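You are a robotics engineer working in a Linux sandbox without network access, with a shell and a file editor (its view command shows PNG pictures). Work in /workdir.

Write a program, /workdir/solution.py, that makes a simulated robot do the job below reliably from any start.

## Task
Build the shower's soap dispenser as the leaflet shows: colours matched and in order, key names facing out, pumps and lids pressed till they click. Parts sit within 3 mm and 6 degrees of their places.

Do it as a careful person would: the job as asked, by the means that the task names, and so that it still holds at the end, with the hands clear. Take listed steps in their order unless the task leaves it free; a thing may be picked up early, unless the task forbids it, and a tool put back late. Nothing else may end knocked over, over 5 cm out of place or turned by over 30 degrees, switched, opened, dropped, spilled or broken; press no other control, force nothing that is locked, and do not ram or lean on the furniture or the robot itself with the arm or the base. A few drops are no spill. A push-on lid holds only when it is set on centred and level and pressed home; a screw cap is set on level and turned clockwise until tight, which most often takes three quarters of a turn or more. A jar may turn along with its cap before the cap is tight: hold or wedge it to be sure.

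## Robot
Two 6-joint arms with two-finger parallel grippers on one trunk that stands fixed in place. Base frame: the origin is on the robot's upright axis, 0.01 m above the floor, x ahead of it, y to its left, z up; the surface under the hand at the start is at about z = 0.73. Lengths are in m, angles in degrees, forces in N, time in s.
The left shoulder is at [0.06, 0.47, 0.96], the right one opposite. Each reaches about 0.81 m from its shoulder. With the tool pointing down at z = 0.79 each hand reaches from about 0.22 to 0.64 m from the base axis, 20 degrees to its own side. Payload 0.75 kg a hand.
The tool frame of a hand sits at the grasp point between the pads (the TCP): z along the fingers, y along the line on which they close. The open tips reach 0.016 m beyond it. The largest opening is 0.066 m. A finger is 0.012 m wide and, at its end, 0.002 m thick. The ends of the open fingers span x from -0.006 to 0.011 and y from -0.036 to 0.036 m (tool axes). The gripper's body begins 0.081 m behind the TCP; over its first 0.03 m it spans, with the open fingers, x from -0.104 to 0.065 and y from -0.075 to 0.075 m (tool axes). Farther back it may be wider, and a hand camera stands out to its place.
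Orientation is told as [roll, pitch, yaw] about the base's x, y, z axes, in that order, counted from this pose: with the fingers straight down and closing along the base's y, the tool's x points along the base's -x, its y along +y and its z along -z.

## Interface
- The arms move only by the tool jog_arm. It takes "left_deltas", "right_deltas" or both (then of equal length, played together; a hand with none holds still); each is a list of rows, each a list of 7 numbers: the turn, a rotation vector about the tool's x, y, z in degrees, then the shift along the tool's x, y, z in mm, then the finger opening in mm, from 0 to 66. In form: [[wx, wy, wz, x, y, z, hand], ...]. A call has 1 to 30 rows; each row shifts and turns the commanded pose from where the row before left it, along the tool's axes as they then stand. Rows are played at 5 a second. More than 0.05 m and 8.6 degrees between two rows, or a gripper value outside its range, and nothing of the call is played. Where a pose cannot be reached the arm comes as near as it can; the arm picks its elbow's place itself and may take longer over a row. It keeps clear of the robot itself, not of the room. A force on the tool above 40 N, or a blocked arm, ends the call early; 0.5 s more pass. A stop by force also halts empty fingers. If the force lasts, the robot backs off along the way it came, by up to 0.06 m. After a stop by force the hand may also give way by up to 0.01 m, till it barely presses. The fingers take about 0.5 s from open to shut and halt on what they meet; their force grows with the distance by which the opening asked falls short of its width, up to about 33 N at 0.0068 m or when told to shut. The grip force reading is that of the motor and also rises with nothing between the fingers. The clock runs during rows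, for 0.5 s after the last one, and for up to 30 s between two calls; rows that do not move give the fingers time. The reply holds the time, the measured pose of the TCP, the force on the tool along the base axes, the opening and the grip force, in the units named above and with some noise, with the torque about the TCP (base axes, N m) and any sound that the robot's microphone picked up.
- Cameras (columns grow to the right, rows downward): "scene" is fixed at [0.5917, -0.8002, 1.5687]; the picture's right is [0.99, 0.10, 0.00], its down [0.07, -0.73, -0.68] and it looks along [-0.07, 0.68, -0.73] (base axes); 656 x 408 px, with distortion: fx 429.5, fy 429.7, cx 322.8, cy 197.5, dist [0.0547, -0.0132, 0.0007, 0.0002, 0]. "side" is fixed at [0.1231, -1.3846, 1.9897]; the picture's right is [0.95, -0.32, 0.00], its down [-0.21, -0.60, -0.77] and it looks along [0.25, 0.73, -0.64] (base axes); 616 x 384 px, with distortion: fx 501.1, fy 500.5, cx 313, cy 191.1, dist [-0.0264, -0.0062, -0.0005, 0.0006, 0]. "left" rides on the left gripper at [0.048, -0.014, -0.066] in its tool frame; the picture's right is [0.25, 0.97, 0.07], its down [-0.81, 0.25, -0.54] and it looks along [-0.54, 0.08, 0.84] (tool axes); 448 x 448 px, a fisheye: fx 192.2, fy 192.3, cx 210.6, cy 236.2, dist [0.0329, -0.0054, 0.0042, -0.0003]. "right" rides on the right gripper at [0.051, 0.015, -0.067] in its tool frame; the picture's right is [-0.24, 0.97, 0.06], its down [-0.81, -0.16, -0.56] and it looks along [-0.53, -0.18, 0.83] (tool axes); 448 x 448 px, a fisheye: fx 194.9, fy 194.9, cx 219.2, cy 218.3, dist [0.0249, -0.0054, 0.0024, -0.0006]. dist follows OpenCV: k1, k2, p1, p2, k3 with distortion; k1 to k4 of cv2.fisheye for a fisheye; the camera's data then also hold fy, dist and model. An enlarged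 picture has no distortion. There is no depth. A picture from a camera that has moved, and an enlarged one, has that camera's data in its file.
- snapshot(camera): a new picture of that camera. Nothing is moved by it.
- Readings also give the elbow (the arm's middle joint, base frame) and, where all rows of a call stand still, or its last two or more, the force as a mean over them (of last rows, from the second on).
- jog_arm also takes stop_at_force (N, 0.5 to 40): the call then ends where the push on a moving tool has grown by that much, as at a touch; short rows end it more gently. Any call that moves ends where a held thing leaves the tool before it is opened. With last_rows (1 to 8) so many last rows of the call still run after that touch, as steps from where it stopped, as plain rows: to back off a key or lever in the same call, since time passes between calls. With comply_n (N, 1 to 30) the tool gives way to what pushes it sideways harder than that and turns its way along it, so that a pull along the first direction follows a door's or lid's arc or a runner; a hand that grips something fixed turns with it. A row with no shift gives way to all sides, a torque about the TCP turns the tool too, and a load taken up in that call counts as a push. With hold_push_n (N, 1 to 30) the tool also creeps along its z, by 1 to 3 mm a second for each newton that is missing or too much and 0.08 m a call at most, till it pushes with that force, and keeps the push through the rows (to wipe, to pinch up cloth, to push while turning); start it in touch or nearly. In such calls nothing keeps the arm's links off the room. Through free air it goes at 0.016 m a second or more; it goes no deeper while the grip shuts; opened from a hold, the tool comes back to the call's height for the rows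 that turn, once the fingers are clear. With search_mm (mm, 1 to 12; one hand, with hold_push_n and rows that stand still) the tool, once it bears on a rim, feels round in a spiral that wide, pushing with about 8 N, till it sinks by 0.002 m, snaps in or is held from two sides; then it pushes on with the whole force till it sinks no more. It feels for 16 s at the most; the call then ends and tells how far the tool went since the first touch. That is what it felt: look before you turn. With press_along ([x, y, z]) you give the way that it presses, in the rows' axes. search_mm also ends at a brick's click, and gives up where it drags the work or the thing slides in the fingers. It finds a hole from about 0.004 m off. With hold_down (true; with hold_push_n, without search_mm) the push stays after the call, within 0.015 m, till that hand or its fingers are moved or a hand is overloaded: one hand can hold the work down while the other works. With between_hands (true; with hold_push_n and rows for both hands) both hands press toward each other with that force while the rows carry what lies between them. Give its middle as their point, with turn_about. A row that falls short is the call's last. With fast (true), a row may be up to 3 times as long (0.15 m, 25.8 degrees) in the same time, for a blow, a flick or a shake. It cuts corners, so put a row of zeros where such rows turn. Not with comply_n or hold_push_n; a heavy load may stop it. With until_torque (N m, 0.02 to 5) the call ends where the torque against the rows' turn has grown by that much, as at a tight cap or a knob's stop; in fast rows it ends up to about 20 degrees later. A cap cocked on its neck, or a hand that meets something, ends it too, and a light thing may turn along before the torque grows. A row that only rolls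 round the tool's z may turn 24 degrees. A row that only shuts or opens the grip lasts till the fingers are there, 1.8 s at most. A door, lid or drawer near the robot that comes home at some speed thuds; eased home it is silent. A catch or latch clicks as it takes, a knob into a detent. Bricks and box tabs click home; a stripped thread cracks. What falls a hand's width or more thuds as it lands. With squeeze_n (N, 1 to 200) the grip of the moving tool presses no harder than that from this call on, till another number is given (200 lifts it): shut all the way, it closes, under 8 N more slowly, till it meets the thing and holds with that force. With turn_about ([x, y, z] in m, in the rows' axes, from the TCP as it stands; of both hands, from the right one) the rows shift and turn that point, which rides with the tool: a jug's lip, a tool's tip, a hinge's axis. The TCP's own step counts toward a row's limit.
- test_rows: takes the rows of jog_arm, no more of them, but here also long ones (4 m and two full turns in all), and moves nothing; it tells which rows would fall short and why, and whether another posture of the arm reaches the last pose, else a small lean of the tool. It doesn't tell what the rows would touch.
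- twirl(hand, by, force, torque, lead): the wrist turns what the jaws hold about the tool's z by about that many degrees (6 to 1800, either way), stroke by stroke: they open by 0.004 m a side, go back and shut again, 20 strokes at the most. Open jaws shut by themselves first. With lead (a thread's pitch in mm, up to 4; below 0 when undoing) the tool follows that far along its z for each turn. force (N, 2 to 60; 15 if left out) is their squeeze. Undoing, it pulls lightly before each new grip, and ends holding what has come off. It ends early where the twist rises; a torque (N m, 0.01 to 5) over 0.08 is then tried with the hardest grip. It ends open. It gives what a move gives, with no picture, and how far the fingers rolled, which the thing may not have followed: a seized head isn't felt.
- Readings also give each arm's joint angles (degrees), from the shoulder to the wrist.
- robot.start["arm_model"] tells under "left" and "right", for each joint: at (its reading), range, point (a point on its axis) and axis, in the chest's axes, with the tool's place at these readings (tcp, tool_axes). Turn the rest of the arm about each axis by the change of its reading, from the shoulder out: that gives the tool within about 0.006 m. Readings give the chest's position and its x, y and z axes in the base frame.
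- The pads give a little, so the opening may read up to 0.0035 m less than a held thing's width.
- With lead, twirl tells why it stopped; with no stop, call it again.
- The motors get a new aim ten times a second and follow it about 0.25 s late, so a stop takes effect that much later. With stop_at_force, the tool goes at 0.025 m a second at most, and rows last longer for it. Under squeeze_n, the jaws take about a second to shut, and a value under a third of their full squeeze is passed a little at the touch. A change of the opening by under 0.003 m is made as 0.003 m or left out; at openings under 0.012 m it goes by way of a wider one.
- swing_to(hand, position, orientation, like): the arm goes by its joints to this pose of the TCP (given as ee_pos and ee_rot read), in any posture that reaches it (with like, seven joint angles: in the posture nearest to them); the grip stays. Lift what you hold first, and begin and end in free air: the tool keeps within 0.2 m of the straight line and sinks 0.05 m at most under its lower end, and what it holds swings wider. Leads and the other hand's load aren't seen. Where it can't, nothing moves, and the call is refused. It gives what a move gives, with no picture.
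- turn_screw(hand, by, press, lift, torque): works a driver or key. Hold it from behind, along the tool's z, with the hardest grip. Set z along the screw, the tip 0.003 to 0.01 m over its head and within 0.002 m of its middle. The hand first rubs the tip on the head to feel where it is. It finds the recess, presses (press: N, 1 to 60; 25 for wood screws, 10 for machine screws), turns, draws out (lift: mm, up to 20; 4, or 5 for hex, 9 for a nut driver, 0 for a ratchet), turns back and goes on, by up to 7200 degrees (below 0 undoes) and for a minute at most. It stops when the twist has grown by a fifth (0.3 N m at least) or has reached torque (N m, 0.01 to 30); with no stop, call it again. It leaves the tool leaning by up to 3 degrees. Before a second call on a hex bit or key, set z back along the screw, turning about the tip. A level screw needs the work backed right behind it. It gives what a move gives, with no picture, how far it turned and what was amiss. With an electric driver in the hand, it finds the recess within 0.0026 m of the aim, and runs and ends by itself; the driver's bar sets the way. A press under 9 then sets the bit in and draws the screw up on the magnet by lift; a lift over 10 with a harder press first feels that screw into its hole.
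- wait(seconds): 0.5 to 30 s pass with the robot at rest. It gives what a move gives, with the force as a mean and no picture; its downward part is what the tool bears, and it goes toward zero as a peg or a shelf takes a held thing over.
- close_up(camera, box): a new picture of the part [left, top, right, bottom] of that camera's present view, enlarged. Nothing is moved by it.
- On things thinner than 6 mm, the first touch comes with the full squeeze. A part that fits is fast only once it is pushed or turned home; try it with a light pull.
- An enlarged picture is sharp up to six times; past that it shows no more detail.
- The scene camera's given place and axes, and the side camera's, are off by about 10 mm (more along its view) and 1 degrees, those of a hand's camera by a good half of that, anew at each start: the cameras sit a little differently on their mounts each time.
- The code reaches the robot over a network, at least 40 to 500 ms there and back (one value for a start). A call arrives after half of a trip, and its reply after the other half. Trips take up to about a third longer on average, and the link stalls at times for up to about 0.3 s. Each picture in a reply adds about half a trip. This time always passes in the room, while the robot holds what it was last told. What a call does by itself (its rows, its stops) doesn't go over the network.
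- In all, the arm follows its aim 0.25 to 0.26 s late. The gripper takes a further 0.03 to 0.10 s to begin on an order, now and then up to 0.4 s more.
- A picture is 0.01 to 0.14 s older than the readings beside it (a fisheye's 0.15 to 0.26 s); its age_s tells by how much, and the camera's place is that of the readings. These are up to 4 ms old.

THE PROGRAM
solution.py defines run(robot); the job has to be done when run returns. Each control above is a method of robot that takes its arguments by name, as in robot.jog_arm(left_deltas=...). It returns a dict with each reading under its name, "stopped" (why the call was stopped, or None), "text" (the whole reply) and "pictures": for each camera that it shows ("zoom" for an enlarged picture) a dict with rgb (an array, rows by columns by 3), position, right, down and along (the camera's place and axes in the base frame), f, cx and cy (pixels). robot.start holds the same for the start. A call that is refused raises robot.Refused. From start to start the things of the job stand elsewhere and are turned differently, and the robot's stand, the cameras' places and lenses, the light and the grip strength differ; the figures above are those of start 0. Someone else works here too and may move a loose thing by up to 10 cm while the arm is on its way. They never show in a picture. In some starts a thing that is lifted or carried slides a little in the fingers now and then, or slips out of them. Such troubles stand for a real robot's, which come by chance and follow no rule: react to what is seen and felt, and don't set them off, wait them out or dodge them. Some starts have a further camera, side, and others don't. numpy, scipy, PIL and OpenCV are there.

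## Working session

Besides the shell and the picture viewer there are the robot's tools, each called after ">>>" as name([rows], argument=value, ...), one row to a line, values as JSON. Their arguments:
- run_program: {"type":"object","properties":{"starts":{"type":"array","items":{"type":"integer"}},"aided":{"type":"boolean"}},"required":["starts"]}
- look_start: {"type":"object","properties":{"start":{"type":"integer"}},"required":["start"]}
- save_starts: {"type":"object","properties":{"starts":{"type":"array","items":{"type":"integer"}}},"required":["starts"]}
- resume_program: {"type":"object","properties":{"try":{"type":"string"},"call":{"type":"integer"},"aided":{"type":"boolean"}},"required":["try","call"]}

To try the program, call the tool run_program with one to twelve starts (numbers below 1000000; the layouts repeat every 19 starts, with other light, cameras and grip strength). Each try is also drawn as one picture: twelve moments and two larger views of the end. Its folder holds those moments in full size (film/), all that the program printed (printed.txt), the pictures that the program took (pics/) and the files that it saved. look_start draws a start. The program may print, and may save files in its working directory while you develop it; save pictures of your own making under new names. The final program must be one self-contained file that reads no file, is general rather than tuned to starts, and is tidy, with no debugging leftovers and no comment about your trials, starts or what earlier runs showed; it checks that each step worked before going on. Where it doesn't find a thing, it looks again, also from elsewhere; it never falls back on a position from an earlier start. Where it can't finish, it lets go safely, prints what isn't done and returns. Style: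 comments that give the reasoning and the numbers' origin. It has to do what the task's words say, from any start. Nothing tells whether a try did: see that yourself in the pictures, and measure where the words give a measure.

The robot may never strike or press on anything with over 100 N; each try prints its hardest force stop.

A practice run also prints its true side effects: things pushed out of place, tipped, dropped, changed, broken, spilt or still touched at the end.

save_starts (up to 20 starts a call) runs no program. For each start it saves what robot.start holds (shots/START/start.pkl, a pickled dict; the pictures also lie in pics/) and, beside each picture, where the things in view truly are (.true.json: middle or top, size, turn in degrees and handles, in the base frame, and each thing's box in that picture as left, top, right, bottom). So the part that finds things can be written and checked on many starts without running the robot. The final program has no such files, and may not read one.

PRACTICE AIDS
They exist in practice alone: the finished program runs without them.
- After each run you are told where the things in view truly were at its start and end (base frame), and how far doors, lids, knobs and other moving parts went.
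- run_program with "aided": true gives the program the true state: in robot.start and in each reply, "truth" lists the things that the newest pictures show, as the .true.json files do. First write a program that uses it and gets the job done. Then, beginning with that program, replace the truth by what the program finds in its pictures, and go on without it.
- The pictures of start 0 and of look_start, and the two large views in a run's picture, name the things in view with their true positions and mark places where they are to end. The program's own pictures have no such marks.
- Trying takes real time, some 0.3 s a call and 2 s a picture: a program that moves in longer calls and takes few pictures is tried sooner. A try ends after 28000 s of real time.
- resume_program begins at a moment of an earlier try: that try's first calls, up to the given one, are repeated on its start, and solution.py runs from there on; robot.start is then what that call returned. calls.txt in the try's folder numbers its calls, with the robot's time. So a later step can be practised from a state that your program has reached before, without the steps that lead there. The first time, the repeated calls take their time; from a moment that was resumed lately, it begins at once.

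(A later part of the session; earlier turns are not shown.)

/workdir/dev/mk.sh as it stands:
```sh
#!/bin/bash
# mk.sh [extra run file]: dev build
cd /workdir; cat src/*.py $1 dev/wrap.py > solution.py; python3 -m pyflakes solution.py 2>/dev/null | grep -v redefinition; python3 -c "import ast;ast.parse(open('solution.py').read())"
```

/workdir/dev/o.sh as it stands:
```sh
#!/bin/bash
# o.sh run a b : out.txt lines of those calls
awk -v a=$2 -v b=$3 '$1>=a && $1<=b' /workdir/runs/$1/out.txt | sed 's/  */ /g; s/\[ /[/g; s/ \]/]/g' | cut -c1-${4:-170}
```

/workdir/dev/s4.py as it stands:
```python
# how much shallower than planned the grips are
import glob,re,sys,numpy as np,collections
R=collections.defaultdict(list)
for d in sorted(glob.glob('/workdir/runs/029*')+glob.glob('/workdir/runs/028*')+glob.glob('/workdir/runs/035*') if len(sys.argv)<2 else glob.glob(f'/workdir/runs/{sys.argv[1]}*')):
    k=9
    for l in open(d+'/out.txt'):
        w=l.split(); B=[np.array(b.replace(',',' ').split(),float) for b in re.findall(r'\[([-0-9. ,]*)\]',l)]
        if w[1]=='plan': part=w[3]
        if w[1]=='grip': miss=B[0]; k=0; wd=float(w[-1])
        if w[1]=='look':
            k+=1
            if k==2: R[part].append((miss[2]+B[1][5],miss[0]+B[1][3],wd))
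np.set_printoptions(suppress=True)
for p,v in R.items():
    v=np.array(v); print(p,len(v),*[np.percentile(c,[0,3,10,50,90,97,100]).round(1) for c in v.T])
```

>>> resume_program(try="037_start154", call=1017)

```text
start 154: the program ran to its end; ended at 2399 s after 168 calls; force stops 0; side effects: none; picture: runs/040_start154/film.png
truly, at the start (base frame, m): check valve middle [0.299, -0.26, 0.753], turned -173.0 degrees; green push key middle [0.428, -0.353, 0.76], turned 79.0 degrees; green soap tank middle [0.36, 0.263, 0.787], turned -119.0 degrees; filling strainer middle [0.536, 0.025, 0.759], turned 42.0 degrees; check valve middle [0.415, -0.19, 0.753], turned 46.0 degrees; orange push key middle [0.574, -0.067, 0.76], turned 147.0 degrees; orange soap tank middle [0.405, 0.414, 0.787], turned 65.0 degrees; filling strainer middle [0.533, -0.165, 0.759], turned -23.0 degrees; check valve middle [0.643, -0.382, 0.753], turned -80.0 degrees; purple push key middle [0.55, -0.345, 0.76], turned -49.0 degrees; purple soap tank middle [0.432, 0.313, 0.787], turned 174.0 degrees; filling strainer middle [0.588, 0.276, 0.759], turned -76.0 degrees; lock bar middle [0.355, 0.002, 0.747], turned -83.0 degrees; soap pump middle [0.509, 0.256, 0.76], turned 6.0 degrees; green tank lid middle [0.329, -0.378, 0.755], turned 88.0 degrees; soap pump middle [0.437, -0.246, 0.76], turned -89.0 degrees
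truly, at the end (base frame, m): green push key middle [0.398, 0.131, 0.801], turned -86.0 degrees; green soap tank middle [0.437, 0.135, 0.859], turned -173.0 degrees; filling strainer middle [0.536, 0.025, 0.759], turned 42.0 degrees; orange push key middle [0.403, 0.054, 0.801], turned -86.0 degrees; orange soap tank middle [0.443, 0.056, 0.859], turned 29.0 degrees; filling strainer middle [0.533, -0.165, 0.759], turned -23.0 degrees; purple push key middle [0.409, -0.024, 0.801], turned -86.0 degrees; purple soap tank middle [0.448, -0.021, 0.859], turned -173.0 degrees; filling strainer middle [0.588, 0.276, 0.759], turned -76.0 degrees; lock bar middle [0.502, 0.512, 0.747], turned -7.0 degrees; soap pump middle [0.443, 0.057, 0.799], turned -178.0 degrees; green tank lid middle [0.329, -0.378, 0.755], turned 88.0 degrees; soap pump middle [0.449, -0.021, 0.799], turned 173.0 degrees; orange tank lid middle [0.311, 0.4, 0.755], turned 152.0 degrees; soap pump middle [0.437, 0.134, 0.799], turned -151.0 degrees; purple tank lid middle [0.515, 0.188, 0.755], turned -171.0 degrees
! Setback: the blue valve no longer sits in its seat 1058
Not done, since test over. Steps left: strainer, lid, bar.
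calls 1185 wall 236 in calls 220 cpu 17 clock 2398 MB 197
```

```bash
cd /workdir && dev/o.sh 040_start154 1050 2000; dev/mk.sh; python3 dev/s4.py 037 | tail -20 | cut -c1-220
```

```text
1051 hold green tank 0.78
1058 look [-0.6 2.5 0. -4. -0.5 47.6] moved [0.6 2.2 -0. 0.8 -0.2 -1.5] [0.9, 0.76] 0.78
1058 covered blue valve 79 0.21
1058 ! Setback: the blue valve no longer sits in its seat 1058
1060 plan green tank 4.0 moves 2 left grip 36 [0. 0.]
1066 hold green tank 0.93
1073 lower [-0.2 0.2 0. -0.5 -0.9 0.2] [-1.7 -0.1 3.7]
1074 lower [-0.1 0.1 0.1 -0.3 -0.7 0.] [-5.1 -0.4 9.7]
1092 look [0. 0. -0. 0. 0. -9.3] moved [0. 0. 0. 0. 0. 0.] [0.15, 0.17] 0.82
1092 best fit blue valve [0.47 0.9 0.9 0.89 0.9 0.88 0.89] [7.2 24.4 -29.4 -1.3 0.8 6.]
1098 plan blue valve 3.1 moves 1 left grip 1 [0.6 0.6]
1102 blue valve found [1.5 -0.2 -3.4 -1. 0.1 -0.] 0.81
1106 grip [-0.1 -0.3 -0.3] [-0.2 0.2 0. 1. 0.3 -0.7] -1.3
1108 hold blue valve 0.73
1112 hold blue valve 0.78
1119 look [0.5 -0.7 0. -0.6 -0.1 45.2] moved [-0.5 -0.6 -0.1 0.9 -0.3 0.1] [0.78, 0.84] 0.88
1125 look [0.2 -0.1 0. 0.9 -0.6 14.9] moved [-0.5 -0.6 -0.1 0.9 -0.2 0.2] [0.82, 0.81] 0.89
1131 over [0.1 -0.1 0.1 -0.8 -0.3 10.]
1132 lower [-0. -0. 0.1 0.8 0.4 2.7] [-6.8 6.8 1.]
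1133 lower [0.3 -0.2 -0.2 0.8 0.6 2.3] [3.7 -3.5 12.5]
1138 look [0.5 -0.2 -0. 0.1 0.4 0.1] moved [0. -0.5 0. 0.3 0. 0.1] [0.82, 0.78] 0.87
1138 sits blue valve [0.5 -0.2 -0. 0.1 0.4 0.1]
1138 plan green tank 2.0 moves 1 left grip 0 [0. 0.]
1147 green tank found [-0. -0. 0. 0.2 -0.1 0.2] 0.92
1150 grip [0.7 0.6 0.2] [-0.1 0.1 0. 0.5 0.4 0.1] -1.6
1152 hold green tank 0.94
1155 hold green tank 0.69
1155 best fit green tank [0.45 0.9 0.81 0.8 0.72 0.86 0.88] [0.2 0.1 1.1 -0.2 0.1 -3.3]
1162 look [-0.7 -0.2 -0. 0.3 -0.6 45.9] moved [0.3 -0.1 -2.8 0.1 -0.1 -0.2] [0.93, 0.85] 0.84
1162 covered blue valve 79 0.66
1165 look [0.1 -0.1 -0. 0.3 0.5 31.3] moved [0.2 -0.1 -1.5 0. -0.1 -0.1] [0.92, 0.84] 0.85
1172 over [0.1 -0.1 -0. -0.2 0.4 13.]
1173 lower [0.2 0.1 0.1 -0.8 -0.3 4.7] [-2. 3.6 1.]
1174 lower [-0. -0. -0.1 -0.5 -0.4 -0.1] [-0.8 0.8 4.8]
1175 lower [-0. -0.1 0. -0.2 -0.2 -0.1] [-5.6 5.5 4.7]
1180 look [-0.6 0.2 0. -0.4 -0.1 0.1] moved [-0.3 0.6 0. 0.2 0.4 0.1] [0.91, 0.83] 0.9
1180 sits green tank [-0.6 0.2 0. -0.4 -0.1 0.1]
1180 Not done, since test over. Steps left: strainer, lid, bar.
1185 calls 1185 wall 236 in calls 220 cpu 17 clock 2398 MB 197
pump 33 [-1.8 -1.  -0.8  0.3  1.6  2.2  2.9] [-2.5 -1.7 -1.   0.   1.   1.9  2.3] [-2.  -1.9 -1.9 -1.6 -1.3 -1.3 -1.1]
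valve 33 [-0.9 -0.6 -0.1  1.3  2.5  3.   3.5] [-2.1 -1.8 -1.2 -0.4  0.4  0.6  0.7] [-1.9 -1.7 -1.5 -1.4 -1.2 -1.1 -1.1]
key 33 [-1.1 -0.9 -0.8 -0.1  1.   1.8  2.9] [-1.4 -1.2 -1.   0.   0.8  1.2  2.1] [-1.3 -1.3 -1.2 -1.  -0.9 -0.9 -0.7]
tank 36 [-1.7 -1.  -0.7  0.   1.   5.3  5.7] [-1.  -0.9 -0.6  0.2  1.2  1.4  1.7] [-2.3 -2.1 -2.1 -1.5 -0.9 -0.7 -0.7]
strainer 30 [-3.9 -1.1 -0.6  0.2  0.7  0.9  1.1] [-1.3 -1.  -0.8 -0.1  0.7  0.9  1.2] [-1.6 -1.6 -1.6 -1.4 -1.3 -1.2 -1.2]
lid 30 [-1.9 -1.6 -1.4  0.   0.7  1.3  3.5] [-1.9 -1.  -0.6 -0.   0.6  0.8  1. ] [-2.4 -2.4 -2.2 -1.6 -1.2 -1.  -0.8]
bar 10 [-3.  -2.4 -0.9  0.6  1.4  2.   2.2] [-1.2 -0.9 -0.3  0.6  1.3  2.1  2.5] [0.7 0.7 0.7 0.9 1.  1.1 1.1]
```

>>> run_program(starts=[128,129,130,131,132,133,134,135,136,137,138])

```text
start 128: the program ran to its end; ended at 2678 s after 1400 calls; force stops 0; side effects: none; picture: runs/041_start128/film.png
truly, at the start (base frame, m): check valve middle [0.474, -0.131, 0.744], turned 83.0 degrees; green push key middle [0.264, 0.394, 0.751], turned -113.0 degrees; green soap tank middle [0.618, 0.543, 0.779], turned -91.0 degrees; filling strainer middle [0.501, -0.295, 0.751], turned 0.0 degrees; check valve middle [0.386, 0.055, 0.744], turned 26.0 degrees; orange push key middle [0.59, 0.338, 0.751], turned 119.0 degrees; orange soap tank middle [0.43, 0.645, 0.779], turned -21.0 degrees; filling strainer middle [0.558, -0.113, 0.751], turned 10.0 degrees; check valve middle [0.547, 0.158, 0.744], turned 55.0 degrees; purple push key middle [0.565, 0.452, 0.751], turned -111.0 degrees; purple soap tank middle [0.385, 0.419, 0.779], turned 49.0 degrees; filling strainer middle [0.353, -0.113, 0.751], turned 168.0 degrees; lock bar middle [0.256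, 0.165, 0.738], turned -81.0 degrees; soap pump middle [0.58, 0.061, 0.751], turned -20.0 degrees; green tank lid middle [0.476, -0.04, 0.746], turned 89.0 degrees; soap pump middle [0.349, 0.287, 0.751], turned -134.0 degrees
truly, at the end (base frame, m): green push key middle [0.406, 0.222, 0.793], turned -84.0 degrees; green soap tank middle [0.447, 0.226, 0.852], turned -165.0 degrees; filling strainer middle [0.447, 0.225, 0.897], turned 29.0 degrees; orange push key middle [0.415, 0.143, 0.793], turned -84.0 degrees; orange soap tank middle [0.456, 0.148, 0.852], turned -95.0 degrees; filling strainer middle [0.464, 0.07, 0.897], turned -43.0 degrees; purple push key middle [0.424, 0.064, 0.793], turned -84.0 degrees; purple soap tank middle [0.464, 0.069, 0.852], turned 15.0 degrees; filling strainer middle [0.456, 0.148, 0.897], turned -177.0 degrees; lock bar middle [0.455, 0.147, 0.928], turned -84.0 degrees; soap pump middle [0.455, 0.147, 0.791], turned -174.0 degrees; green tank lid middle [0.447, 0.226, 0.904], turned 115.0 degrees; soap pump middle [0.464, 0.068, 0.791], turned -179.0 degrees; orange tank lid middle [0.456, 0.148, 0.904], turned 110.0 degrees; soap pump middle [0.447, 0.226, 0.791], turned -141.0 degrees; purple tank lid middle [0.464, 0.069, 0.904], turned 15.0 degrees
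! Setback: the fingers shut to 23 mm, which does not fit the blue valve 443
! Setback: the blue valve is not where it was 492
! Setback: the fingers shut to 23 mm, which does not fit the blue valve 523
! Setback: the fingers shut to 24 mm, which does not fit the blue valve 536
! Setback: the fingers shut to 24 mm, which does not fit the blue valve 590
! Setback: the grey strainer is not where it was 1080
Done: the dispenser is built.
calls 1400 wall 2319 in calls 1677 cpu 228 clock 2678 MB 282

start 129: the program ran to its end; ended at 2324 s after 1252 calls; force stops 0; side effects: none; picture: runs/041_start129/film.png
truly, at the start (base frame, m): check valve middle [0.274, -0.142, 0.762], turned -172.0 degrees; green push key middle [0.606, 0.531, 0.769], turned -71.0 degrees; green soap tank middle [0.583, 0.655, 0.795], turned 113.0 degrees; filling strainer middle [0.628, 0.151, 0.768], turned -109.0 degrees; check valve middle [0.649, 0.387, 0.762], turned -89.0 degrees; orange push key middle [0.462, -0.019, 0.769], turned -126.0 degrees; orange soap tank middle [0.624, 0.282, 0.795], turned -33.0 degrees; filling strainer middle [0.37, -0.006, 0.768], turned 177.0 degrees; check valve middle [0.57, 0.237, 0.762], turned 156.0 degrees; purple push key middle [0.557, -0.103, 0.769], turned 70.0 degrees; purple soap tank middle [0.392, 0.71, 0.795], turned 161.0 degrees; filling strainer middle [0.44, 0.558, 0.768], turned 31.0 degrees; lock bar middle [0.321, 0.265, 0.756], turned 88.0 degrees; soap pump middle [0.308, 0.073, 0.769], turned -125.0 degrees; green tank lid middle [0.621, 0.055, 0.764], turned -69.0 degrees; soap pump middle [0.531, -0.163, 0.769], turned 172.0 degrees
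truly, at the end (base frame, m): check valve middle [0.477, 0.288, 0.834], turned -57.0 degrees; green push key middle [0.439, 0.291, 0.808], turned -95.0 degrees; green soap tank middle [0.477, 0.288, 0.865], turned 28.0 degrees; filling strainer middle [0.47, 0.212, 0.907], turned -115.0 degrees; check valve middle [0.466, 0.137, 0.834], turned -129.0 degrees; orange push key middle [0.433, 0.215, 0.808], turned -95.0 degrees; orange soap tank middle [0.471, 0.212, 0.865], turned -80.0 degrees; filling strainer middle [0.465, 0.138, 0.907], turned -178.0 degrees; check valve middle [0.471, 0.213, 0.834], turned 103.0 degrees; purple push key middle [0.427, 0.14, 0.808], turned -94.0 degrees; purple soap tank middle [0.465, 0.138, 0.865], turned 65.0 degrees; filling strainer middle [0.478, 0.287, 0.907], turned -45.0 degrees; lock bar middle [0.472, 0.212, 0.936], turned 85.0 degrees; soap pump middle [0.478, 0.288, 0.807], turned -145.0 degrees; green tank lid middle [0.477, 0.288, 0.914], turned 0.0 degrees; soap pump middle [0.465, 0.137, 0.807], turned -24.0 degrees
! Setback: the right arm was stopped: stopped in row 7 (right hand): the held thing left the tool; the commanded pose is now the measured one 182
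! Setback: the grey pump has slipped out of the fingers 183
Done: the dispenser is built.
calls 1252 wall 2153 in calls 1521 cpu 209 clock 2324 MB 278

start 130: the program ran to its end; ended at 2589 s after 1148 calls; force stops 0; side effects: none; picture: runs/041_start130/film.png
truly, at the start (base frame, m): check valve middle [0.38, -0.435, 0.756], turned 80.0 degrees; green push key middle [0.664, 0.226, 0.763], turned -16.0 degrees; green soap tank middle [0.713, 0.117, 0.789], turned 150.0 degrees; filling strainer middle [0.622, -0.05, 0.762], turned 22.0 degrees; check valve middle [0.317, -0.16, 0.756], turned -111.0 degrees; orange push key middle [0.635, 0.331, 0.763], turned 123.0 degrees; orange soap tank middle [0.489, 0.285, 0.789], turned -21.0 degrees; filling strainer middle [0.48, 0.602, 0.762], turned -173.0 degrees; check valve middle [0.517, -0.318, 0.756], turned -157.0 degrees; purple push key middle [0.61, 0.142, 0.763], turned -164.0 degrees; purple soap tank middle [0.764, 0.276, 0.789], turned -121.0 degrees; filling strainer middle [0.549, -0.135, 0.762], turned 4.0 degrees; lock bar middle [0.353, 0.18, 0.75], turned 67.0 degrees; soap pump middle [0.552, 0.061, 0.763], turned -98.0 degrees; green tank lid middle [0.467, -0.273, 0.758], turned -73.0 degrees; soap pump middle [0.375, -0.283, 0.763], turned 95.0 degrees
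truly, at the end (base frame, m): check valve middle [0.46, -0.015, 0.83], turned -117.0 degrees; green push key middle [0.457, 0.147, 0.804], turned -104.0 degrees; green soap tank middle [0.496, 0.137, 0.862], turned 77.0 degrees; filling strainer middle [0.478, 0.061, 0.905], turned 30.0 degrees; check valve middle [0.496, 0.137, 0.83], turned -34.0 degrees; orange push key middle [0.439, 0.07, 0.804], turned -103.0 degrees; orange soap tank middle [0.478, 0.061, 0.862], turned -44.0 degrees; filling strainer middle [0.496, 0.137, 0.905], turned 85.0 degrees; check valve middle [0.478, 0.061, 0.83], turned -172.0 degrees; purple push key middle [0.421, -0.005, 0.804], turned -103.0 degrees; purple soap tank middle [0.459, -0.015, 0.862], turned 175.0 degrees; filling strainer middle [0.46, -0.015, 0.905], turned 30.0 degrees; lock bar middle [0.478, 0.061, 0.936], turned -104.0 degrees; soap pump middle [0.46, -0.015, 0.802], turned 139.0 degrees; green tank lid middle [0.496, 0.137, 0.913], turned -43.0 degrees; soap pump middle [0.496, 0.137, 0.802], turned -143.0 degrees
! Setback: the grey pump is not where it was 169
Done: the dispenser is built.
calls 1148 wall 2268 in calls 1625 cpu 220 clock 2588 MB 279

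start 131: the program ran to its end; ended at 2544 s after 1256 calls; force stops 0; side effects: none; picture: runs/041_start131/film.png
truly, at the start (base frame, m): check valve middle [0.362, -0.072, 0.758], turned -77.0 degrees; green push key middle [0.536, 0.225, 0.764], turned -176.0 degrees; green soap tank middle [0.46, 0.453, 0.79], turned -8.0 degrees; filling strainer middle [0.669, 0.365, 0.763], turned 92.0 degrees; check valve middle [0.253, -0.324, 0.758], turned -20.0 degrees; orange push key middle [0.385, -0.244, 0.764], turned 10.0 degrees; orange soap tank middle [0.313, 0.437, 0.79], turned 21.0 degrees; filling strainer middle [0.413, -0.088, 0.763], turned 60.0 degrees; check valve middle [0.493, 0.308, 0.758], turned -23.0 degrees; purple push key middle [0.347, -0.165, 0.764], turned -84.0 degrees; purple soap tank middle [0.622, 0.497, 0.79], turned -60.0 degrees; filling strainer middle [0.591, 0.352, 0.763], turned -89.0 degrees; lock bar middle [0.287, 0.04, 0.752], turned -93.0 degrees; soap pump middle [0.423, 0.607, 0.764], turned 28.0 degrees; green tank lid middle [0.462, -0.142, 0.76], turned -174.0 degrees; soap pump middle [0.513, 0.079, 0.764], turned -84.0 degrees
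truly, at the end (base frame, m): green push key middle [0.416, 0.163, 0.803], turned -93.0 degrees; green soap tank middle [0.455, 0.161, 0.858], turned -72.0 degrees; filling strainer middle [0.45, 0.087, 0.9], turned 57.0 degrees; check valve middle [0.45, 0.087, 0.828], turned -94.0 degrees; orange push key middle [0.412, 0.089, 0.803], turned -93.0 degrees; orange soap tank middle [0.45, 0.087, 0.858], turned -23.0 degrees; check valve middle [0.454, 0.162, 0.828], turned -60.0 degrees; purple push key middle [0.408, 0.016, 0.803], turned -93.0 degrees; purple soap tank middle [0.445, 0.014, 0.858], turned -113.0 degrees; filling strainer middle [0.455, 0.161, 0.9], turned -132.0 degrees; lock bar middle [0.45, 0.087, 0.929], turned -93.0 degrees; soap pump middle [0.454, 0.161, 0.801], turned -153.0 degrees; green tank lid middle [0.455, 0.161, 0.907], turned 173.0 degrees; soap pump middle [0.446, 0.013, 0.801], turned 165.0 degrees; orange tank lid middle [0.45, 0.087, 0.907], turned -132.0 degrees; soap pump middle [0.45, 0.087, 0.801], turned -164.0 degrees
Done: the dispenser is built.
calls 1256 wall 2237 in calls 1622 cpu 203 clock 2544 MB 276

start 132: the program ran to its end; ended at 2722 s after 1311 calls; force stops 0; side effects: none; picture: runs/041_start132/film.png
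truly, at the start (base frame, m): check valve middle [0.42, -0.1, 0.758], turned -172.0 degrees; green push key middle [0.572, -0.332, 0.765], turned -66.0 degrees; green soap tank middle [0.662, 0.445, 0.791], turned 17.0 degrees; filling strainer middle [0.342, -0.065, 0.764], turned 58.0 degrees; check valve middle [0.533, 0.326, 0.758], turned -27.0 degrees; orange push key middle [0.488, 0.479, 0.765], turned 72.0 degrees; orange soap tank middle [0.531, 0.591, 0.791], turned 148.0 degrees; filling strainer middle [0.764, 0.418, 0.764], turned 101.0 degrees; check valve middle [0.368, -0.151, 0.758], turned 98.0 degrees; purple push key middle [0.602, 0.124, 0.765], turned -32.0 degrees; purple soap tank middle [0.592, 0.199, 0.791], turned 15.0 degrees; filling strainer middle [0.615, -0.095, 0.764], turned -79.0 degrees; lock bar middle [0.332, 0.268, 0.752], turned -92.0 degrees; soap pump middle [0.478, -0.053, 0.765], turned 138.0 degrees; green tank lid middle [0.432, 0.33, 0.76], turned -177.0 degrees; soap pump middle [0.612, 0.024, 0.765], turned -75.0 degrees
truly, at the end (base frame, m): check valve middle [0.484, 0.151, 0.83], turned -128.0 degrees; green push key middle [0.453, 0.23, 0.804], turned -96.0 degrees; green soap tank middle [0.491, 0.226, 0.861], turned -54.0 degrees; filling strainer middle [0.484, 0.15, 0.903], turned 81.0 degrees; check valve middle [0.492, 0.226, 0.83], turned -84.0 degrees; orange push key middle [0.445, 0.155, 0.804], turned -96.0 degrees; orange soap tank middle [0.484, 0.15, 0.861], turned 70.0 degrees; filling strainer middle [0.49, 0.226, 0.903], turned 95.0 degrees; check valve middle [0.476, 0.075, 0.83], turned 109.0 degrees; purple push key middle [0.437, 0.079, 0.804], turned -96.0 degrees; purple soap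 tank middle [0.476, 0.075, 0.861], turned -32.0 degrees; filling strainer middle [0.476, 0.074, 0.903], turned -51.0 degrees; lock bar middle [0.483, 0.151, 0.933], turned -96.0 degrees; soap pump middle [0.476, 0.075, 0.802], turned 62.0 degrees; green tank lid middle [0.491, 0.226, 0.911], turned 67.0 degrees; soap pump middle [0.483, 0.15, 0.802], turned -154.0 degrees
! Setback: the grey pump is not where it was 163
! Setback: the grey pump did not stay where it was set down 237
Done: the dispenser is built.
calls 1311 wall 2397 in calls 1720 cpu 233 clock 2722 MB 280

start 133: the program ran to its end; ended at 2577 s after 1357 calls; force stops 0; side effects: none; picture: runs/041_start133/film.png
truly, at the start (base frame, m): check valve middle [0.509, -0.376, 0.743], turned 137.0 degrees; green push key middle [0.731, -0.217, 0.749], turned -32.0 degrees; green soap tank middle [0.68, 0.129, 0.775], turned 11.0 degrees; filling strainer middle [0.661, -0.06, 0.749], turned -77.0 degrees; check valve middle [0.478, 0.133, 0.743], turned 5.0 degrees; orange push key middle [0.571, -0.405, 0.749], turned -166.0 degrees; orange soap tank middle [0.339, 0.461, 0.775], turned -77.0 degrees; filling strainer middle [0.518, 0.301, 0.749], turned 22.0 degrees; check valve middle [0.742, -0.31, 0.743], turned 40.0 degrees; purple push key middle [0.525, -0.251, 0.749], turned 19.0 degrees; purple soap tank middle [0.556, 0.178, 0.775], turned 2.0 degrees; filling strainer middle [0.748, -0.423, 0.749], turned -36.0 degrees; lock bar middle [0.452, -0.091, 0.737], turned -72.0 degrees; soap pump middle [0.457, 0.234, 0.749], turned -122.0 degrees; green tank lid middle [0.34, 0.127, 0.745], turned -88.0 degrees; soap pump middle [0.667, -0.138, 0.749], turned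 157.0 degrees
truly, at the end (base frame, m): check valve middle [0.522, -0.005, 0.815], turned -136.0 degrees; green push key middle [0.466, 0.058, 0.789], turned -76.0 degrees; green soap tank middle [0.504, 0.068, 0.846], turned -40.0 degrees; filling strainer middle [0.541, -0.079, 0.888], turned -84.0 degrees; orange push key middle [0.485, -0.015, 0.789], turned -76.0 degrees; orange soap tank middle [0.523, -0.006, 0.846], turned 156.0 degrees; filling strainer middle [0.504, 0.069, 0.888], turned 8.0 degrees; check valve middle [0.541, -0.079, 0.815], turned 21.0 degrees; purple push key middle [0.503, -0.088, 0.789], turned -76.0 degrees; purple soap tank middle [0.541, -0.079, 0.846], turned 37.0 degrees; filling strainer middle [0.522, -0.006, 0.888], turned 7.0 degrees; lock bar middle [0.523, -0.006, 0.917], turned -76.0 degrees; soap pump middle [0.522, -0.006, 0.787], turned 175.0 degrees; green tank lid middle [0.504, 0.068, 0.895], turned -134.0 degrees; soap pump middle [0.541, -0.079, 0.787], turned 128.0 degrees; orange tank lid middle [0.523, -0.006, 0.895], turned -92.0 degrees
! Setback: the right arm cannot go straight on from here 593
Done: the dispenser is built.
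calls 1357 wall 2261 in calls 1701 cpu 188 clock 2577 MB 271

start 134: the program ran to its end; ended at 2322 s after 1206 calls; force stops 0; side effects: none; picture: runs/041_start134/film.png
truly, at the start (base frame, m): check valve middle [0.327, -0.052, 0.758], turned -176.0 degrees; green push key middle [0.329, 0.534, 0.764], turned -4.0 degrees; green soap tank middle [0.356, 0.692, 0.79], turned 151.0 degrees; filling strainer middle [0.442, 0.15, 0.764], turned 60.0 degrees; check valve middle [0.43, 0.069, 0.758], turned -33.0 degrees; orange push key middle [0.303, 0.1, 0.764], turned -124.0 degrees; orange soap tank middle [0.623, 0.353, 0.79], turned 110.0 degrees; filling strainer middle [0.564, 0.305, 0.764], turned -165.0 degrees; check valve middle [0.525, 0.268, 0.758], turned -115.0 degrees; purple push key middle [0.559, 0.445, 0.764], turned 165.0 degrees; purple soap tank middle [0.271, 0.575, 0.79], turned 39.0 degrees; filling strainer middle [0.368, 0.142, 0.764], turned -42.0 degrees; lock bar middle [0.302, 0.304, 0.752], turned 109.0 degrees; soap pump middle [0.532, 0.027, 0.764], turned 25.0 degrees; green tank lid middle [0.584, 0.677, 0.76], turned 122.0 degrees; soap pump middle [0.285, 0.667, 0.764], turned -7.0 degrees
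truly, at the end (base frame, m): green push key middle [0.389, 0.419, 0.803], turned -81.0 degrees; green soap tank middle [0.427, 0.425, 0.859], turned 63.0 degrees; orange push key middle [0.4, 0.345, 0.803], turned -81.0 degrees; orange soap tank middle [0.438, 0.351, 0.859], turned 68.0 degrees; purple push key middle [0.411, 0.272, 0.803], turned -81.0 degrees; purple soap tank middle [0.449, 0.278, 0.859], turned -52.0 degrees; lock bar middle [0.438, 0.351, 0.929], turned 99.0 degrees; soap pump middle [0.426, 0.425, 0.801], turned -141.0 degrees; green tank lid middle [0.427, 0.425, 0.907], turned 50.0 degrees; soap pump middle [0.449, 0.278, 0.801], turned 127.0 degrees; orange tank lid middle [0.438, 0.351, 0.907], turned 168.0 degrees; soap pump middle [0.438, 0.351, 0.801], turned 177.0 degrees; purple tank lid middle [0.449, 0.278, 0.907], turned -124.0 degrees
! Setback: the left arm was stopped: stopped in row 6 (left hand): the held thing left the tool; the commanded pose is now the measured one 1114
! Setback: the grey bar has slipped out of the fingers 1115
Done: the dispenser is built.
calls 1206 wall 2175 in calls 1503 cpu 233 clock 2322 MB 280

start 135: the program ran to its end; ended at 2406 s after 1269 calls; force stops 0; side effects: none; picture: runs/041_start135/film.png
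truly, at the start (base frame, m): check valve middle [0.299, -0.26, 0.753], turned -173.0 degrees; green push key middle [0.428, -0.353, 0.76], turned 79.0 degrees; green soap tank middle [0.36, 0.263, 0.787], turned -119.0 degrees; filling strainer middle [0.536, 0.025, 0.759], turned 42.0 degrees; check valve middle [0.415, -0.19, 0.753], turned 46.0 degrees; orange push key middle [0.574, -0.067, 0.76], turned 147.0 degrees; orange soap tank middle [0.405, 0.414, 0.787], turned 65.0 degrees; filling strainer middle [0.533, -0.165, 0.759], turned -23.0 degrees; check valve middle [0.643, -0.382, 0.753], turned -80.0 degrees; purple push key middle [0.55, -0.345, 0.76], turned -49.0 degrees; purple soap tank middle [0.432, 0.313, 0.787], turned 174.0 degrees; filling strainer middle [0.588, 0.276, 0.759], turned -76.0 degrees; lock bar middle [0.355, 0.002, 0.747], turned -83.0 degrees; soap pump middle [0.509, 0.256, 0.76], turned 6.0 degrees; green tank lid middle [0.329, -0.378, 0.755], turned 88.0 degrees; soap pump middle [0.437, -0.246, 0.76], turned -89.0 degrees
truly, at the end (base frame, m): check valve middle [0.449, -0.021, 0.827], turned -45.0 degrees; green push key middle [0.397, 0.132, 0.801], turned -86.0 degrees; green soap tank middle [0.438, 0.135, 0.859], turned -157.0 degrees; filling strainer middle [0.437, 0.135, 0.903], turned -164.0 degrees; check valve middle [0.437, 0.135, 0.827], turned 153.0 degrees; orange push key middle [0.403, 0.054, 0.801], turned -86.0 degrees; orange soap tank middle [0.443, 0.057, 0.859], turned 39.0 degrees; filling strainer middle [0.449, -0.021, 0.903], turned 22.0 degrees; check valve middle [0.443, 0.057, 0.827], turned -34.0 degrees; purple push key middle [0.409, -0.024, 0.801], turned -86.0 degrees; purple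 soap tank middle [0.448, -0.021, 0.859], turned 98.0 degrees; filling strainer middle [0.442, 0.057, 0.903], turned -102.0 degrees; lock bar middle [0.443, 0.057, 0.933], turned -86.0 degrees; soap pump middle [0.437, 0.134, 0.799], turned -159.0 degrees; green tank lid middle [0.438, 0.135, 0.91], turned -165.0 degrees; soap pump middle [0.449, -0.021, 0.799], turned 175.0 degrees
Done: the dispenser is built.
calls 1269 wall 2219 in calls 1586 cpu 211 clock 2406 MB 272

start 136: the program ran to its end; ended at 2867 s after 1269 calls; force stops 0; side effects: none; picture: runs/041_start136/film.png
truly, at the start (base frame, m): check valve middle [0.427, 0.162, 0.761], turned 174.0 degrees; green push key middle [0.502, -0.007, 0.767], turned 20.0 degrees; green soap tank middle [0.505, 0.336, 0.794], turned -20.0 degrees; filling strainer middle [0.583, 0.388, 0.767], turned -90.0 degrees; check valve middle [0.398, -0.21, 0.761], turned 9.0 degrees; orange push key middle [0.237, 0.758, 0.767], turned 39.0 degrees; orange soap tank middle [0.405, 0.821, 0.794], turned 177.0 degrees; filling strainer middle [0.355, 0.481, 0.767], turned 40.0 degrees; check valve middle [0.562, 0.118, 0.761], turned 109.0 degrees; purple push key middle [0.589, -0.107, 0.767], turned 74.0 degrees; purple soap tank middle [0.559, 0.627, 0.794], turned 126.0 degrees; filling strainer middle [0.378, 0.581, 0.767], turned 162.0 degrees; lock bar middle [0.292, 0.243, 0.755], turned 115.0 degrees; soap pump middle [0.58, -0.172, 0.767], turned 139.0 degrees; green tank lid middle [0.562, 0.037, 0.763], turned 96.0 degrees; soap pump middle [0.447, 0.563, 0.767], turned -72.0 degrees
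truly, at the end (base frame, m): check valve middle [0.418, 0.397, 0.833], turned -143.0 degrees; green push key middle [0.38, 0.388, 0.807], turned -77.0 degrees; green soap tank middle [0.418, 0.397, 0.864], turned -57.0 degrees; filling strainer middle [0.417, 0.397, 0.907], turned -117.0 degrees; check valve middle [0.435, 0.323, 0.833], turned 73.0 degrees; orange push key middle [0.397, 0.314, 0.807], turned -77.0 degrees; orange soap tank middle [0.435, 0.322, 0.864], turned 90.0 degrees; filling strainer middle [0.436, 0.322, 0.907], turned -68.0 degrees; check valve middle [0.452, 0.248, 0.833], turned 88.0 degrees; purple push key middle [0.414, 0.239, 0.807], turned -77.0 degrees; purple soap tank middle [0.452, 0.249, 0.864], turned 59.0 degrees; filling strainer middle [0.453, 0.248, 0.907], turned 97.0 degrees; lock bar middle [0.434, 0.322, 0.937], turned 103.0 degrees; soap pump middle [0.418, 0.397, 0.806], turned 124.0 degrees; green tank lid middle [0.418, 0.397, 0.915], turned 88.0 degrees; soap pump middle [0.452, 0.248, 0.806], turned 163.0 degrees
! Setback: the grey pump did not stay where it was set down 187
Done: the dispenser is built.
calls 1269 wall 2419 in calls 1775 cpu 214 clock 2867 MB 289

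start 137: the program ran to its end; ended at 2719 s after 1367 calls; force stops 0; side effects: none; picture: runs/041_start137/film.png
truly, at the start (base frame, m): check valve middle [0.579, -0.364, 0.748], turned -167.0 degrees; green push key middle [0.684, 0.327, 0.754], turned 129.0 degrees; green soap tank middle [0.446, 0.347, 0.78], turned -147.0 degrees; filling strainer middle [0.777, 0.461, 0.754], turned 7.0 degrees; check valve middle [0.413, 0.126, 0.748], turned 73.0 degrees; orange push key middle [0.469, -0.075, 0.754], turned -40.0 degrees; orange soap tank middle [0.477, 0.56, 0.78], turned 76.0 degrees; filling strainer middle [0.408, -0.245, 0.754], turned -12.0 degrees; check valve middle [0.689, 0.543, 0.748], turned 62.0 degrees; purple push key middle [0.566, -0.053, 0.754], turned 137.0 degrees; purple soap tank middle [0.615, 0.045, 0.78], turned 160.0 degrees; filling strainer middle [0.622, -0.138, 0.754], turned 132.0 degrees; lock bar middle [0.321, 0.074, 0.742], turned -102.0 degrees; soap pump middle [0.577, 0.325, 0.754], turned -39.0 degrees; green tank lid middle [0.504, 0.385, 0.75], turned -99.0 degrees; soap pump middle [0.41, -0.324, 0.754], turned -174.0 degrees
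truly, at the end (base frame, m): green push key middle [0.473, 0.184, 0.793], turned -97.0 degrees; green soap tank middle [0.51, 0.18, 0.848], turned 166.0 degrees; orange push key middle [0.464, 0.111, 0.793], turned -97.0 degrees; orange soap tank middle [0.502, 0.106, 0.848], turned -1.0 degrees; purple push key middle [0.455, 0.038, 0.793], turned -98.0 degrees; purple soap tank middle [0.492, 0.033, 0.848], turned 134.0 degrees; lock bar middle [0.501, 0.106, 0.918], turned 83.0 degrees; soap pump middle [0.511, 0.18, 0.791], turned -167.0 degrees; green tank lid middle [0.51, 0.18, 0.897], turned -145.0 degrees; soap pump middle [0.492, 0.033, 0.791], turned 173.0 degrees; orange tank lid middle [0.502, 0.106, 0.897], turned -11.0 degrees; soap pump middle [0.501, 0.106, 0.791], turned -168.0 degrees; purple tank lid middle [0.492, 0.033, 0.897], turned -7.0 degrees
! Setback: the grey bar does not show clearly between the fingers 1188
! Setback: the grey bar could not be carried anywhere in that grip 1193
! Setback: the grey bar could not be carried anywhere in that grip 1252
Done: the dispenser is built.
calls 1367 wall 2417 in calls 1710 cpu 287 clock 2719 MB 278

start 138: the program ran to its end; ended at 2200 s after 1101 calls; force stops 0; side effects: none; picture: runs/041_start138/film.png
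truly, at the start (base frame, m): check valve middle [0.653, -0.196, 0.746], turned 71.0 degrees; green push key middle [0.639, 0.208, 0.753], turned -112.0 degrees; green soap tank middle [0.557, 0.016, 0.779], turned -36.0 degrees; filling strainer middle [0.446, 0.178, 0.752], turned -45.0 degrees; check valve middle [0.358, -0.35, 0.746], turned 84.0 degrees; orange push key middle [0.604, -0.476, 0.753], turned 63.0 degrees; orange soap tank middle [0.339, 0.161, 0.779], turned 83.0 degrees; filling strainer middle [0.61, -0.05, 0.752], turned -67.0 degrees; check valve middle [0.516, 0.139, 0.746], turned -59.0 degrees; purple push key middle [0.492, -0.533, 0.753], turned 121.0 degrees; purple soap tank middle [0.497, 0.388, 0.779], turned -78.0 degrees; filling strainer middle [0.614, -0.143, 0.752], turned 172.0 degrees; lock bar middle [0.33, -0.012, 0.741], turned -115.0 degrees; soap pump middle [0.287, 0.293, 0.753], turned -121.0 degrees; green tank lid middle [0.412, -0.49, 0.748], turned 169.0 degrees; soap pump middle [0.435, -0.43, 0.753], turned 170.0 degrees
truly, at the end (base frame, m): check valve middle [0.462, 0.009, 0.819], turned 98.0 degrees; green push key middle [0.423, 0.005, 0.793], turned -84.0 degrees; green soap tank middle [0.462, 0.009, 0.85], turned -10.0 degrees; filling strainer middle [0.461, 0.009, 0.892], turned -118.0 degrees; check valve middle [0.477, -0.142, 0.819], turned 127.0 degrees; orange push key middle [0.431, -0.071, 0.793], turned -84.0 degrees; orange soap tank middle [0.469, -0.067, 0.85], turned 117.0 degrees; filling strainer middle [0.47, -0.068, 0.892], turned -51.0 degrees; check valve middle [0.47, -0.066, 0.819], turned -48.0 degrees; purple push key middle [0.439, -0.146, 0.793], turned -84.0 degrees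; purple soap tank middle [0.477, -0.143, 0.85], turned -30.0 degrees; filling strainer middle [0.477, -0.143, 0.892], turned -131.0 degrees; lock bar middle [0.469, -0.067, 0.922], turned -84.0 degrees; soap pump middle [0.462, 0.009, 0.791], turned -164.0 degrees; green tank lid middle [0.462, 0.009, 0.9], turned 146.0 degrees; soap pump middle [0.477, -0.142, 0.791], turned 165.0 degrees
Done: the dispenser is built.
calls 1101 wall 2073 in calls 1448 cpu 199 clock 2200 MB 280
```

```bash
cd /workdir && dev/o.sh 041_start137 1160 1367; echo; dev/o.sh 041_start128 425 640 | grep -v "over\|lower\|look"
```

```text
1168 grey bar found [0.6 -1. -0. -6.2 1.1 0.1] 0.74
1175 grip [-0. -0.3 0.5] [-0.3 0. -0.1 -0.3 -0.2 0.5] 0.8
1177 hold grey bar 0.7
1177 best fit grey bar [0.77 0.79 0.76 0.77 0.76 0.74 0.75] [-3.5 0.3 0.3 -0.6 -0.5 0.3]
1181 hold grey bar 0.74
1188 look [-16.5 1.4 0.7 -9.8 -14.5 36.2] moved [-16.3 -1.2 2.6 -2.4 2.5 3.9] [0.68, 0.37] 0.84
1188 best fit grey bar [0.49 0.45 0.47 0.4 0.48 0.44 0.45] [-7.8 -0.1 -0.1 6.5 -0.3 0.3]
1188 ! Setback: the grey bar does not show clearly between the fingers 1188
1193 ! Setback: the grey bar could not be carried anywhere in that grip 1193
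1211 look [0. 0. 0. 0. 0. -19.] moved [0. 0. 0. 0. 0. 0.] [0.14, 0.02] 0.85
1211 best fit grey bar [0.06 0.3 0.18 0.33 0.31 0.32 0.16] [-18.2 -26.6 -15.9 0.3 -11.8 12.3]
1213 best fit grey bar [0.27 0.42 0.42 0.18 0.58 0.57 0.57] [112.6 40.3 -13.9 18. 18.6 -151.1]
1229 identify grey 0.98 [0.412 0.097 0.734] ['left', 'right'] [(0.82, 'bar', 0, 84), (0.81, 'bar', 0, 84), (0.79, 'bar', 0, 84), (0.51, 'bar', 90, 84), (0.48, 'bar', 90, 
1229 plan grey bar 10.9 moves 2 left grip 72 [5.2 1.2]
1236 grey bar found [-0. -0.2 0. 0.1 -0.5 1.3] 0.84
1239 grip [-0.4 0.4 0.4] [0.6 -0.5 -2. -2.6 -4.4 -0.6] 0.7
1242 best fit grey bar [0.05 0.82 0.68 0.65 0.53 0.4 0.4] [3.1 -14.5 14.1 3.1 -7.1 -8.7]
1243 lower [-0.4 -0.2 -0.5 -2.1 2.7 -5.7] [-5.4 3.7 2.7]
1244 lower [-0.5 -0.3 -0.9 -3.6 4.1 -11.8] [-6.3 4.1 3.7]
1245 lower [-0.5 -0.2 -0.8 -5.2 3.9 -18.7] [-7.9 2.9 3.4]
1246 lower [-0.6 -0.2 -0.7 -7. 3.2 -25.3] [-5.9 3. 3.]
1247 lower [-0.5 -0.1 -0.8 -9.1 4. -32.4] [-5.6 3.4 4.6]
1248 lower [-0.6 -0.5 -1.2 -10.5 4.1 -39.5] [-8.4 4.8 4.2]
1249 lower [-1.3 0.3 -1.2 -13.5 1.8 -38.7] [-8.1 5.6 11.9]
1252 ! Setback: the grey bar could not be carried anywhere in that grip 1252
1266 look [0. 0. 0. 0. 0. -19.] moved [0. 0. 0. 0. 0. 0.] [0.12, 0.11] 0.87
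1266 best fit grey bar [0.14 0.32 0.29 0.29 0.27 0.32 0.22] [2.7 -13. -3.7 -14.9 9.5 25.1]
1268 best fit grey bar [0.29 0.23 0.26 0.26 0.34 0.34 0.16] [83.8 5. -5.4 -18.1 11.9 -141.2]
1288 identify grey 0.98 [0.413 0.004 0.734] ['left', 'right'] [(0.83, 'bar', 0, 94), (0.8, 'bar', 0, 94), (0.66, 'bar', 0, 95), (0.5, 'bar', 90, 94), (0.5, 'bar', 90, -85
1288 plan grey bar 7.0 moves 2 left grip 72 [2.2 0.2]
1295 grey bar found [-0. 0.2 -0.4 -5.2 -0.5 -0.3] 0.76
1299 grip [-0.5 -0.4 -0.3] [-0.4 -0.3 -0.9 -0. 2.2 -0.4] 2.1
1302 best fit grey bar [0.61 0.73 0.39 0.69 0.64 0.67 0.72] [-0.6 -0.7 6.4 4.2 -0.7 1.7]
1302 plan grey bar 5.8 moves 2 left grip 72 [0. 1.3]
1306 hold grey bar 0.7
1306 best fit grey bar [0.78 0.75 0.75 0.72 0.66 0.75 0.69] [3.3 -1. 1. -0.6 1.3 2.]
1312 lower [0.2 0.4 -0. -3.1 0.6 2.5] [-9.1 2.4 6.1]
1313 lower [0.1 0.7 0. -3.6 0.6 2.5] [-2.7 2. 7.5]
1317 plan grey bar 2.3 moves 1 left grip 34 [0.1 0.2]
1323 grey bar found [0.2 -0.5 0.2 -1.4 0. 0.5] 0.82
1329 grip [0.6 0.4 0.3] [0.1 0.2 -0.1 0.7 0.7 0.4] 0.8
1331 hold grey bar 0.72
1335 hold grey bar 0.71
1335 best fit grey bar [0.56 0.7 0.66 0.74 0.69 0.7 0.69] [-1.6 2.1 -0.2 -8.4 0.4 -1.1]
1342 look [2. -1.3 0.2 5. -2.5 42.1] moved [2. 1.2 -0.7 3.9 0.2 -1.5] [0.73, 0.66] 0.82
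1345 look [-1.5 -0.4 0. 0.4 0.1 22.9] moved [0.4 1.2 -0.1 4. -0.1 -0.7] [0.7, 0.73] 0.84
1352 over [-0.3 -0. 0. -0.3 -0.1 20.2]
1353 lower [-0.3 -0. 0.1 -0.2 -0.4 14.5] [0.7 -1.4 1.4]
1354 lower [0. -0. -0.1 0.3 0.3 13.8] [-7.6 5.4 -2.3]
1355 lower [0.1 -0. 0.1 0.4 -0.5 -0.2] [-0.2 0.3 2.4]
1356 lower [0.1 0.1 0.1 0.1 -0.4 -0.4] [9.6 -6.6 0.2]
1361 look [1.1 0. -0.1 0. 0.2 0.] moved [0.1 1.1 -0.1 -0.1 0. 0.] [0.76, 0.8] 0.83
1361 sits grey bar [1.1 0. -0.1 0. 0.2 0.]
1361 Done: the dispenser is built.
1367 calls 1367 wall 2417 in calls 1710 cpu 287 clock 2719 MB 278

427 sits grey pump [0.3 0.2 -0. -0.2 0.4 0.1]
427 plan blue valve 4.2 moves 1 right grip 32 [0.7 1.4]
437 blue valve found [0.2 -0. 0. -0.2 -0.6 2.1] 0.81
440 grip [-1.2 -0.3 -0.1] [-0. -0.2 0.3 -1.7 -0.4 0.2] -13.3
443 ! Setback: the fingers shut to 23 mm, which does not fit the blue valve 443
443 plan blue valve 2.5 moves 1 left grip 34 [0.3 0.3]
453 blue valve found [0.1 0. -0. -0.5 0.4 2.6] 0.86
461 grip [0.3 0.3 -0.4] [-0.2 -0.2 -0.1 0.2 0.1 -0.4] -1.5
463 hold blue valve 0.81
466 hold blue valve 0.75
484 sits blue valve [0. 0.2 -0. 0.3 -0.1 0.]
484 plan blue valve 4.2 moves 2 right grip 35 [0. 0.]
492 ! Setback: the blue valve is not where it was 492
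508 identify blue 0.98 [0.473 -0.1 0.728] ['right', 'side'] [(0.84, 'valve', 118, 157), (0.56, 'valve', 66, -21), (0.55, 'valve', 66, -23), (0.55, 'valve', 66, -24), (0.5
508 plan blue valve 15.8 moves 3 right grip 12 [3.8 1.5]
514 blue valve found [0.5 0.9 -0.5 -0.7 1.4 -0.8] 0.87
520 grip [0.2 -0.3 0.1] [0.1 -0.2 -0.2 -1. -0.6 0.] 6.9
523 ! Setback: the fingers shut to 23 mm, which does not fit the blue valve 523
523 plan blue valve 15.2 moves 3 right grip 12 [3.1 1.5]
529 blue valve found [0.5 -3.7 2. -0.7 1.1 -0.2] 0.83
533 grip [-0. 0.4 -0.2] [-0. -0.5 0. -1.1 -0.1 0.4] 6.3
536 ! Setback: the fingers shut to 24 mm, which does not fit the blue valve 536
536 plan blue valve 16.5 moves 3 right grip 12 [3.8 1.7]
542 blue valve found [0.5 -4.2 2.3 -0.2 1.1 0.1] 0.78
552 grip [0.3 0.5 0.3] [0. -0.4 0.1 -1.8 0.2 0.9] -1.3
554 hold blue valve 0.05
554 best fit blue valve [0.15 0.59 0.61 0.59 0.61 0.63 0.63] [-17.2 -4.7 -5.2 1.2 -9.5 -3.7]
558 hold blue valve 0.63
558 best fit blue valve [0.59 0.43 0.37 0.43 0.38 0.37 0.41] [-0.9 -0.7 0. 0.2 -0.3 0.1]
571 plan blue valve 6.6 moves 2 right grip 11 [0.3 0.6]
579 blue valve found [-0.2 0.8 -0.4 -1. 0.5 0.3] 0.75
587 grip [-0.2 0. -0.2] [-0. 0.3 -0.1 -0.1 0.1 0.1] 6.4
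590 ! Setback: the fingers shut to 24 mm, which does not fit the blue valve 590
590 plan blue valve 7.4 moves 2 right grip 26 [0.8 0.7]
597 blue valve found [0. -1.6 0.8 0.8 -0.1 -0.6] 0.75
604 grip [-0.9 0.3 1.5] [-0.1 -0. 0. -0.6 0.5 1.4] -1.3
606 hold blue valve 0.21
606 best fit blue valve [0.25 0.73 0.74 0.75 0.74 0.75 0.77] [-17.7 -4.1 1.9 1.5 -6.3 -3.]
609 hold blue valve 0.72
621 plan blue valve 3.4 moves 1 left grip 4 [0.4 1.]
631 blue valve found [-0.1 0.1 0.1 -0.8 -0.5 2.3] 0.85
```

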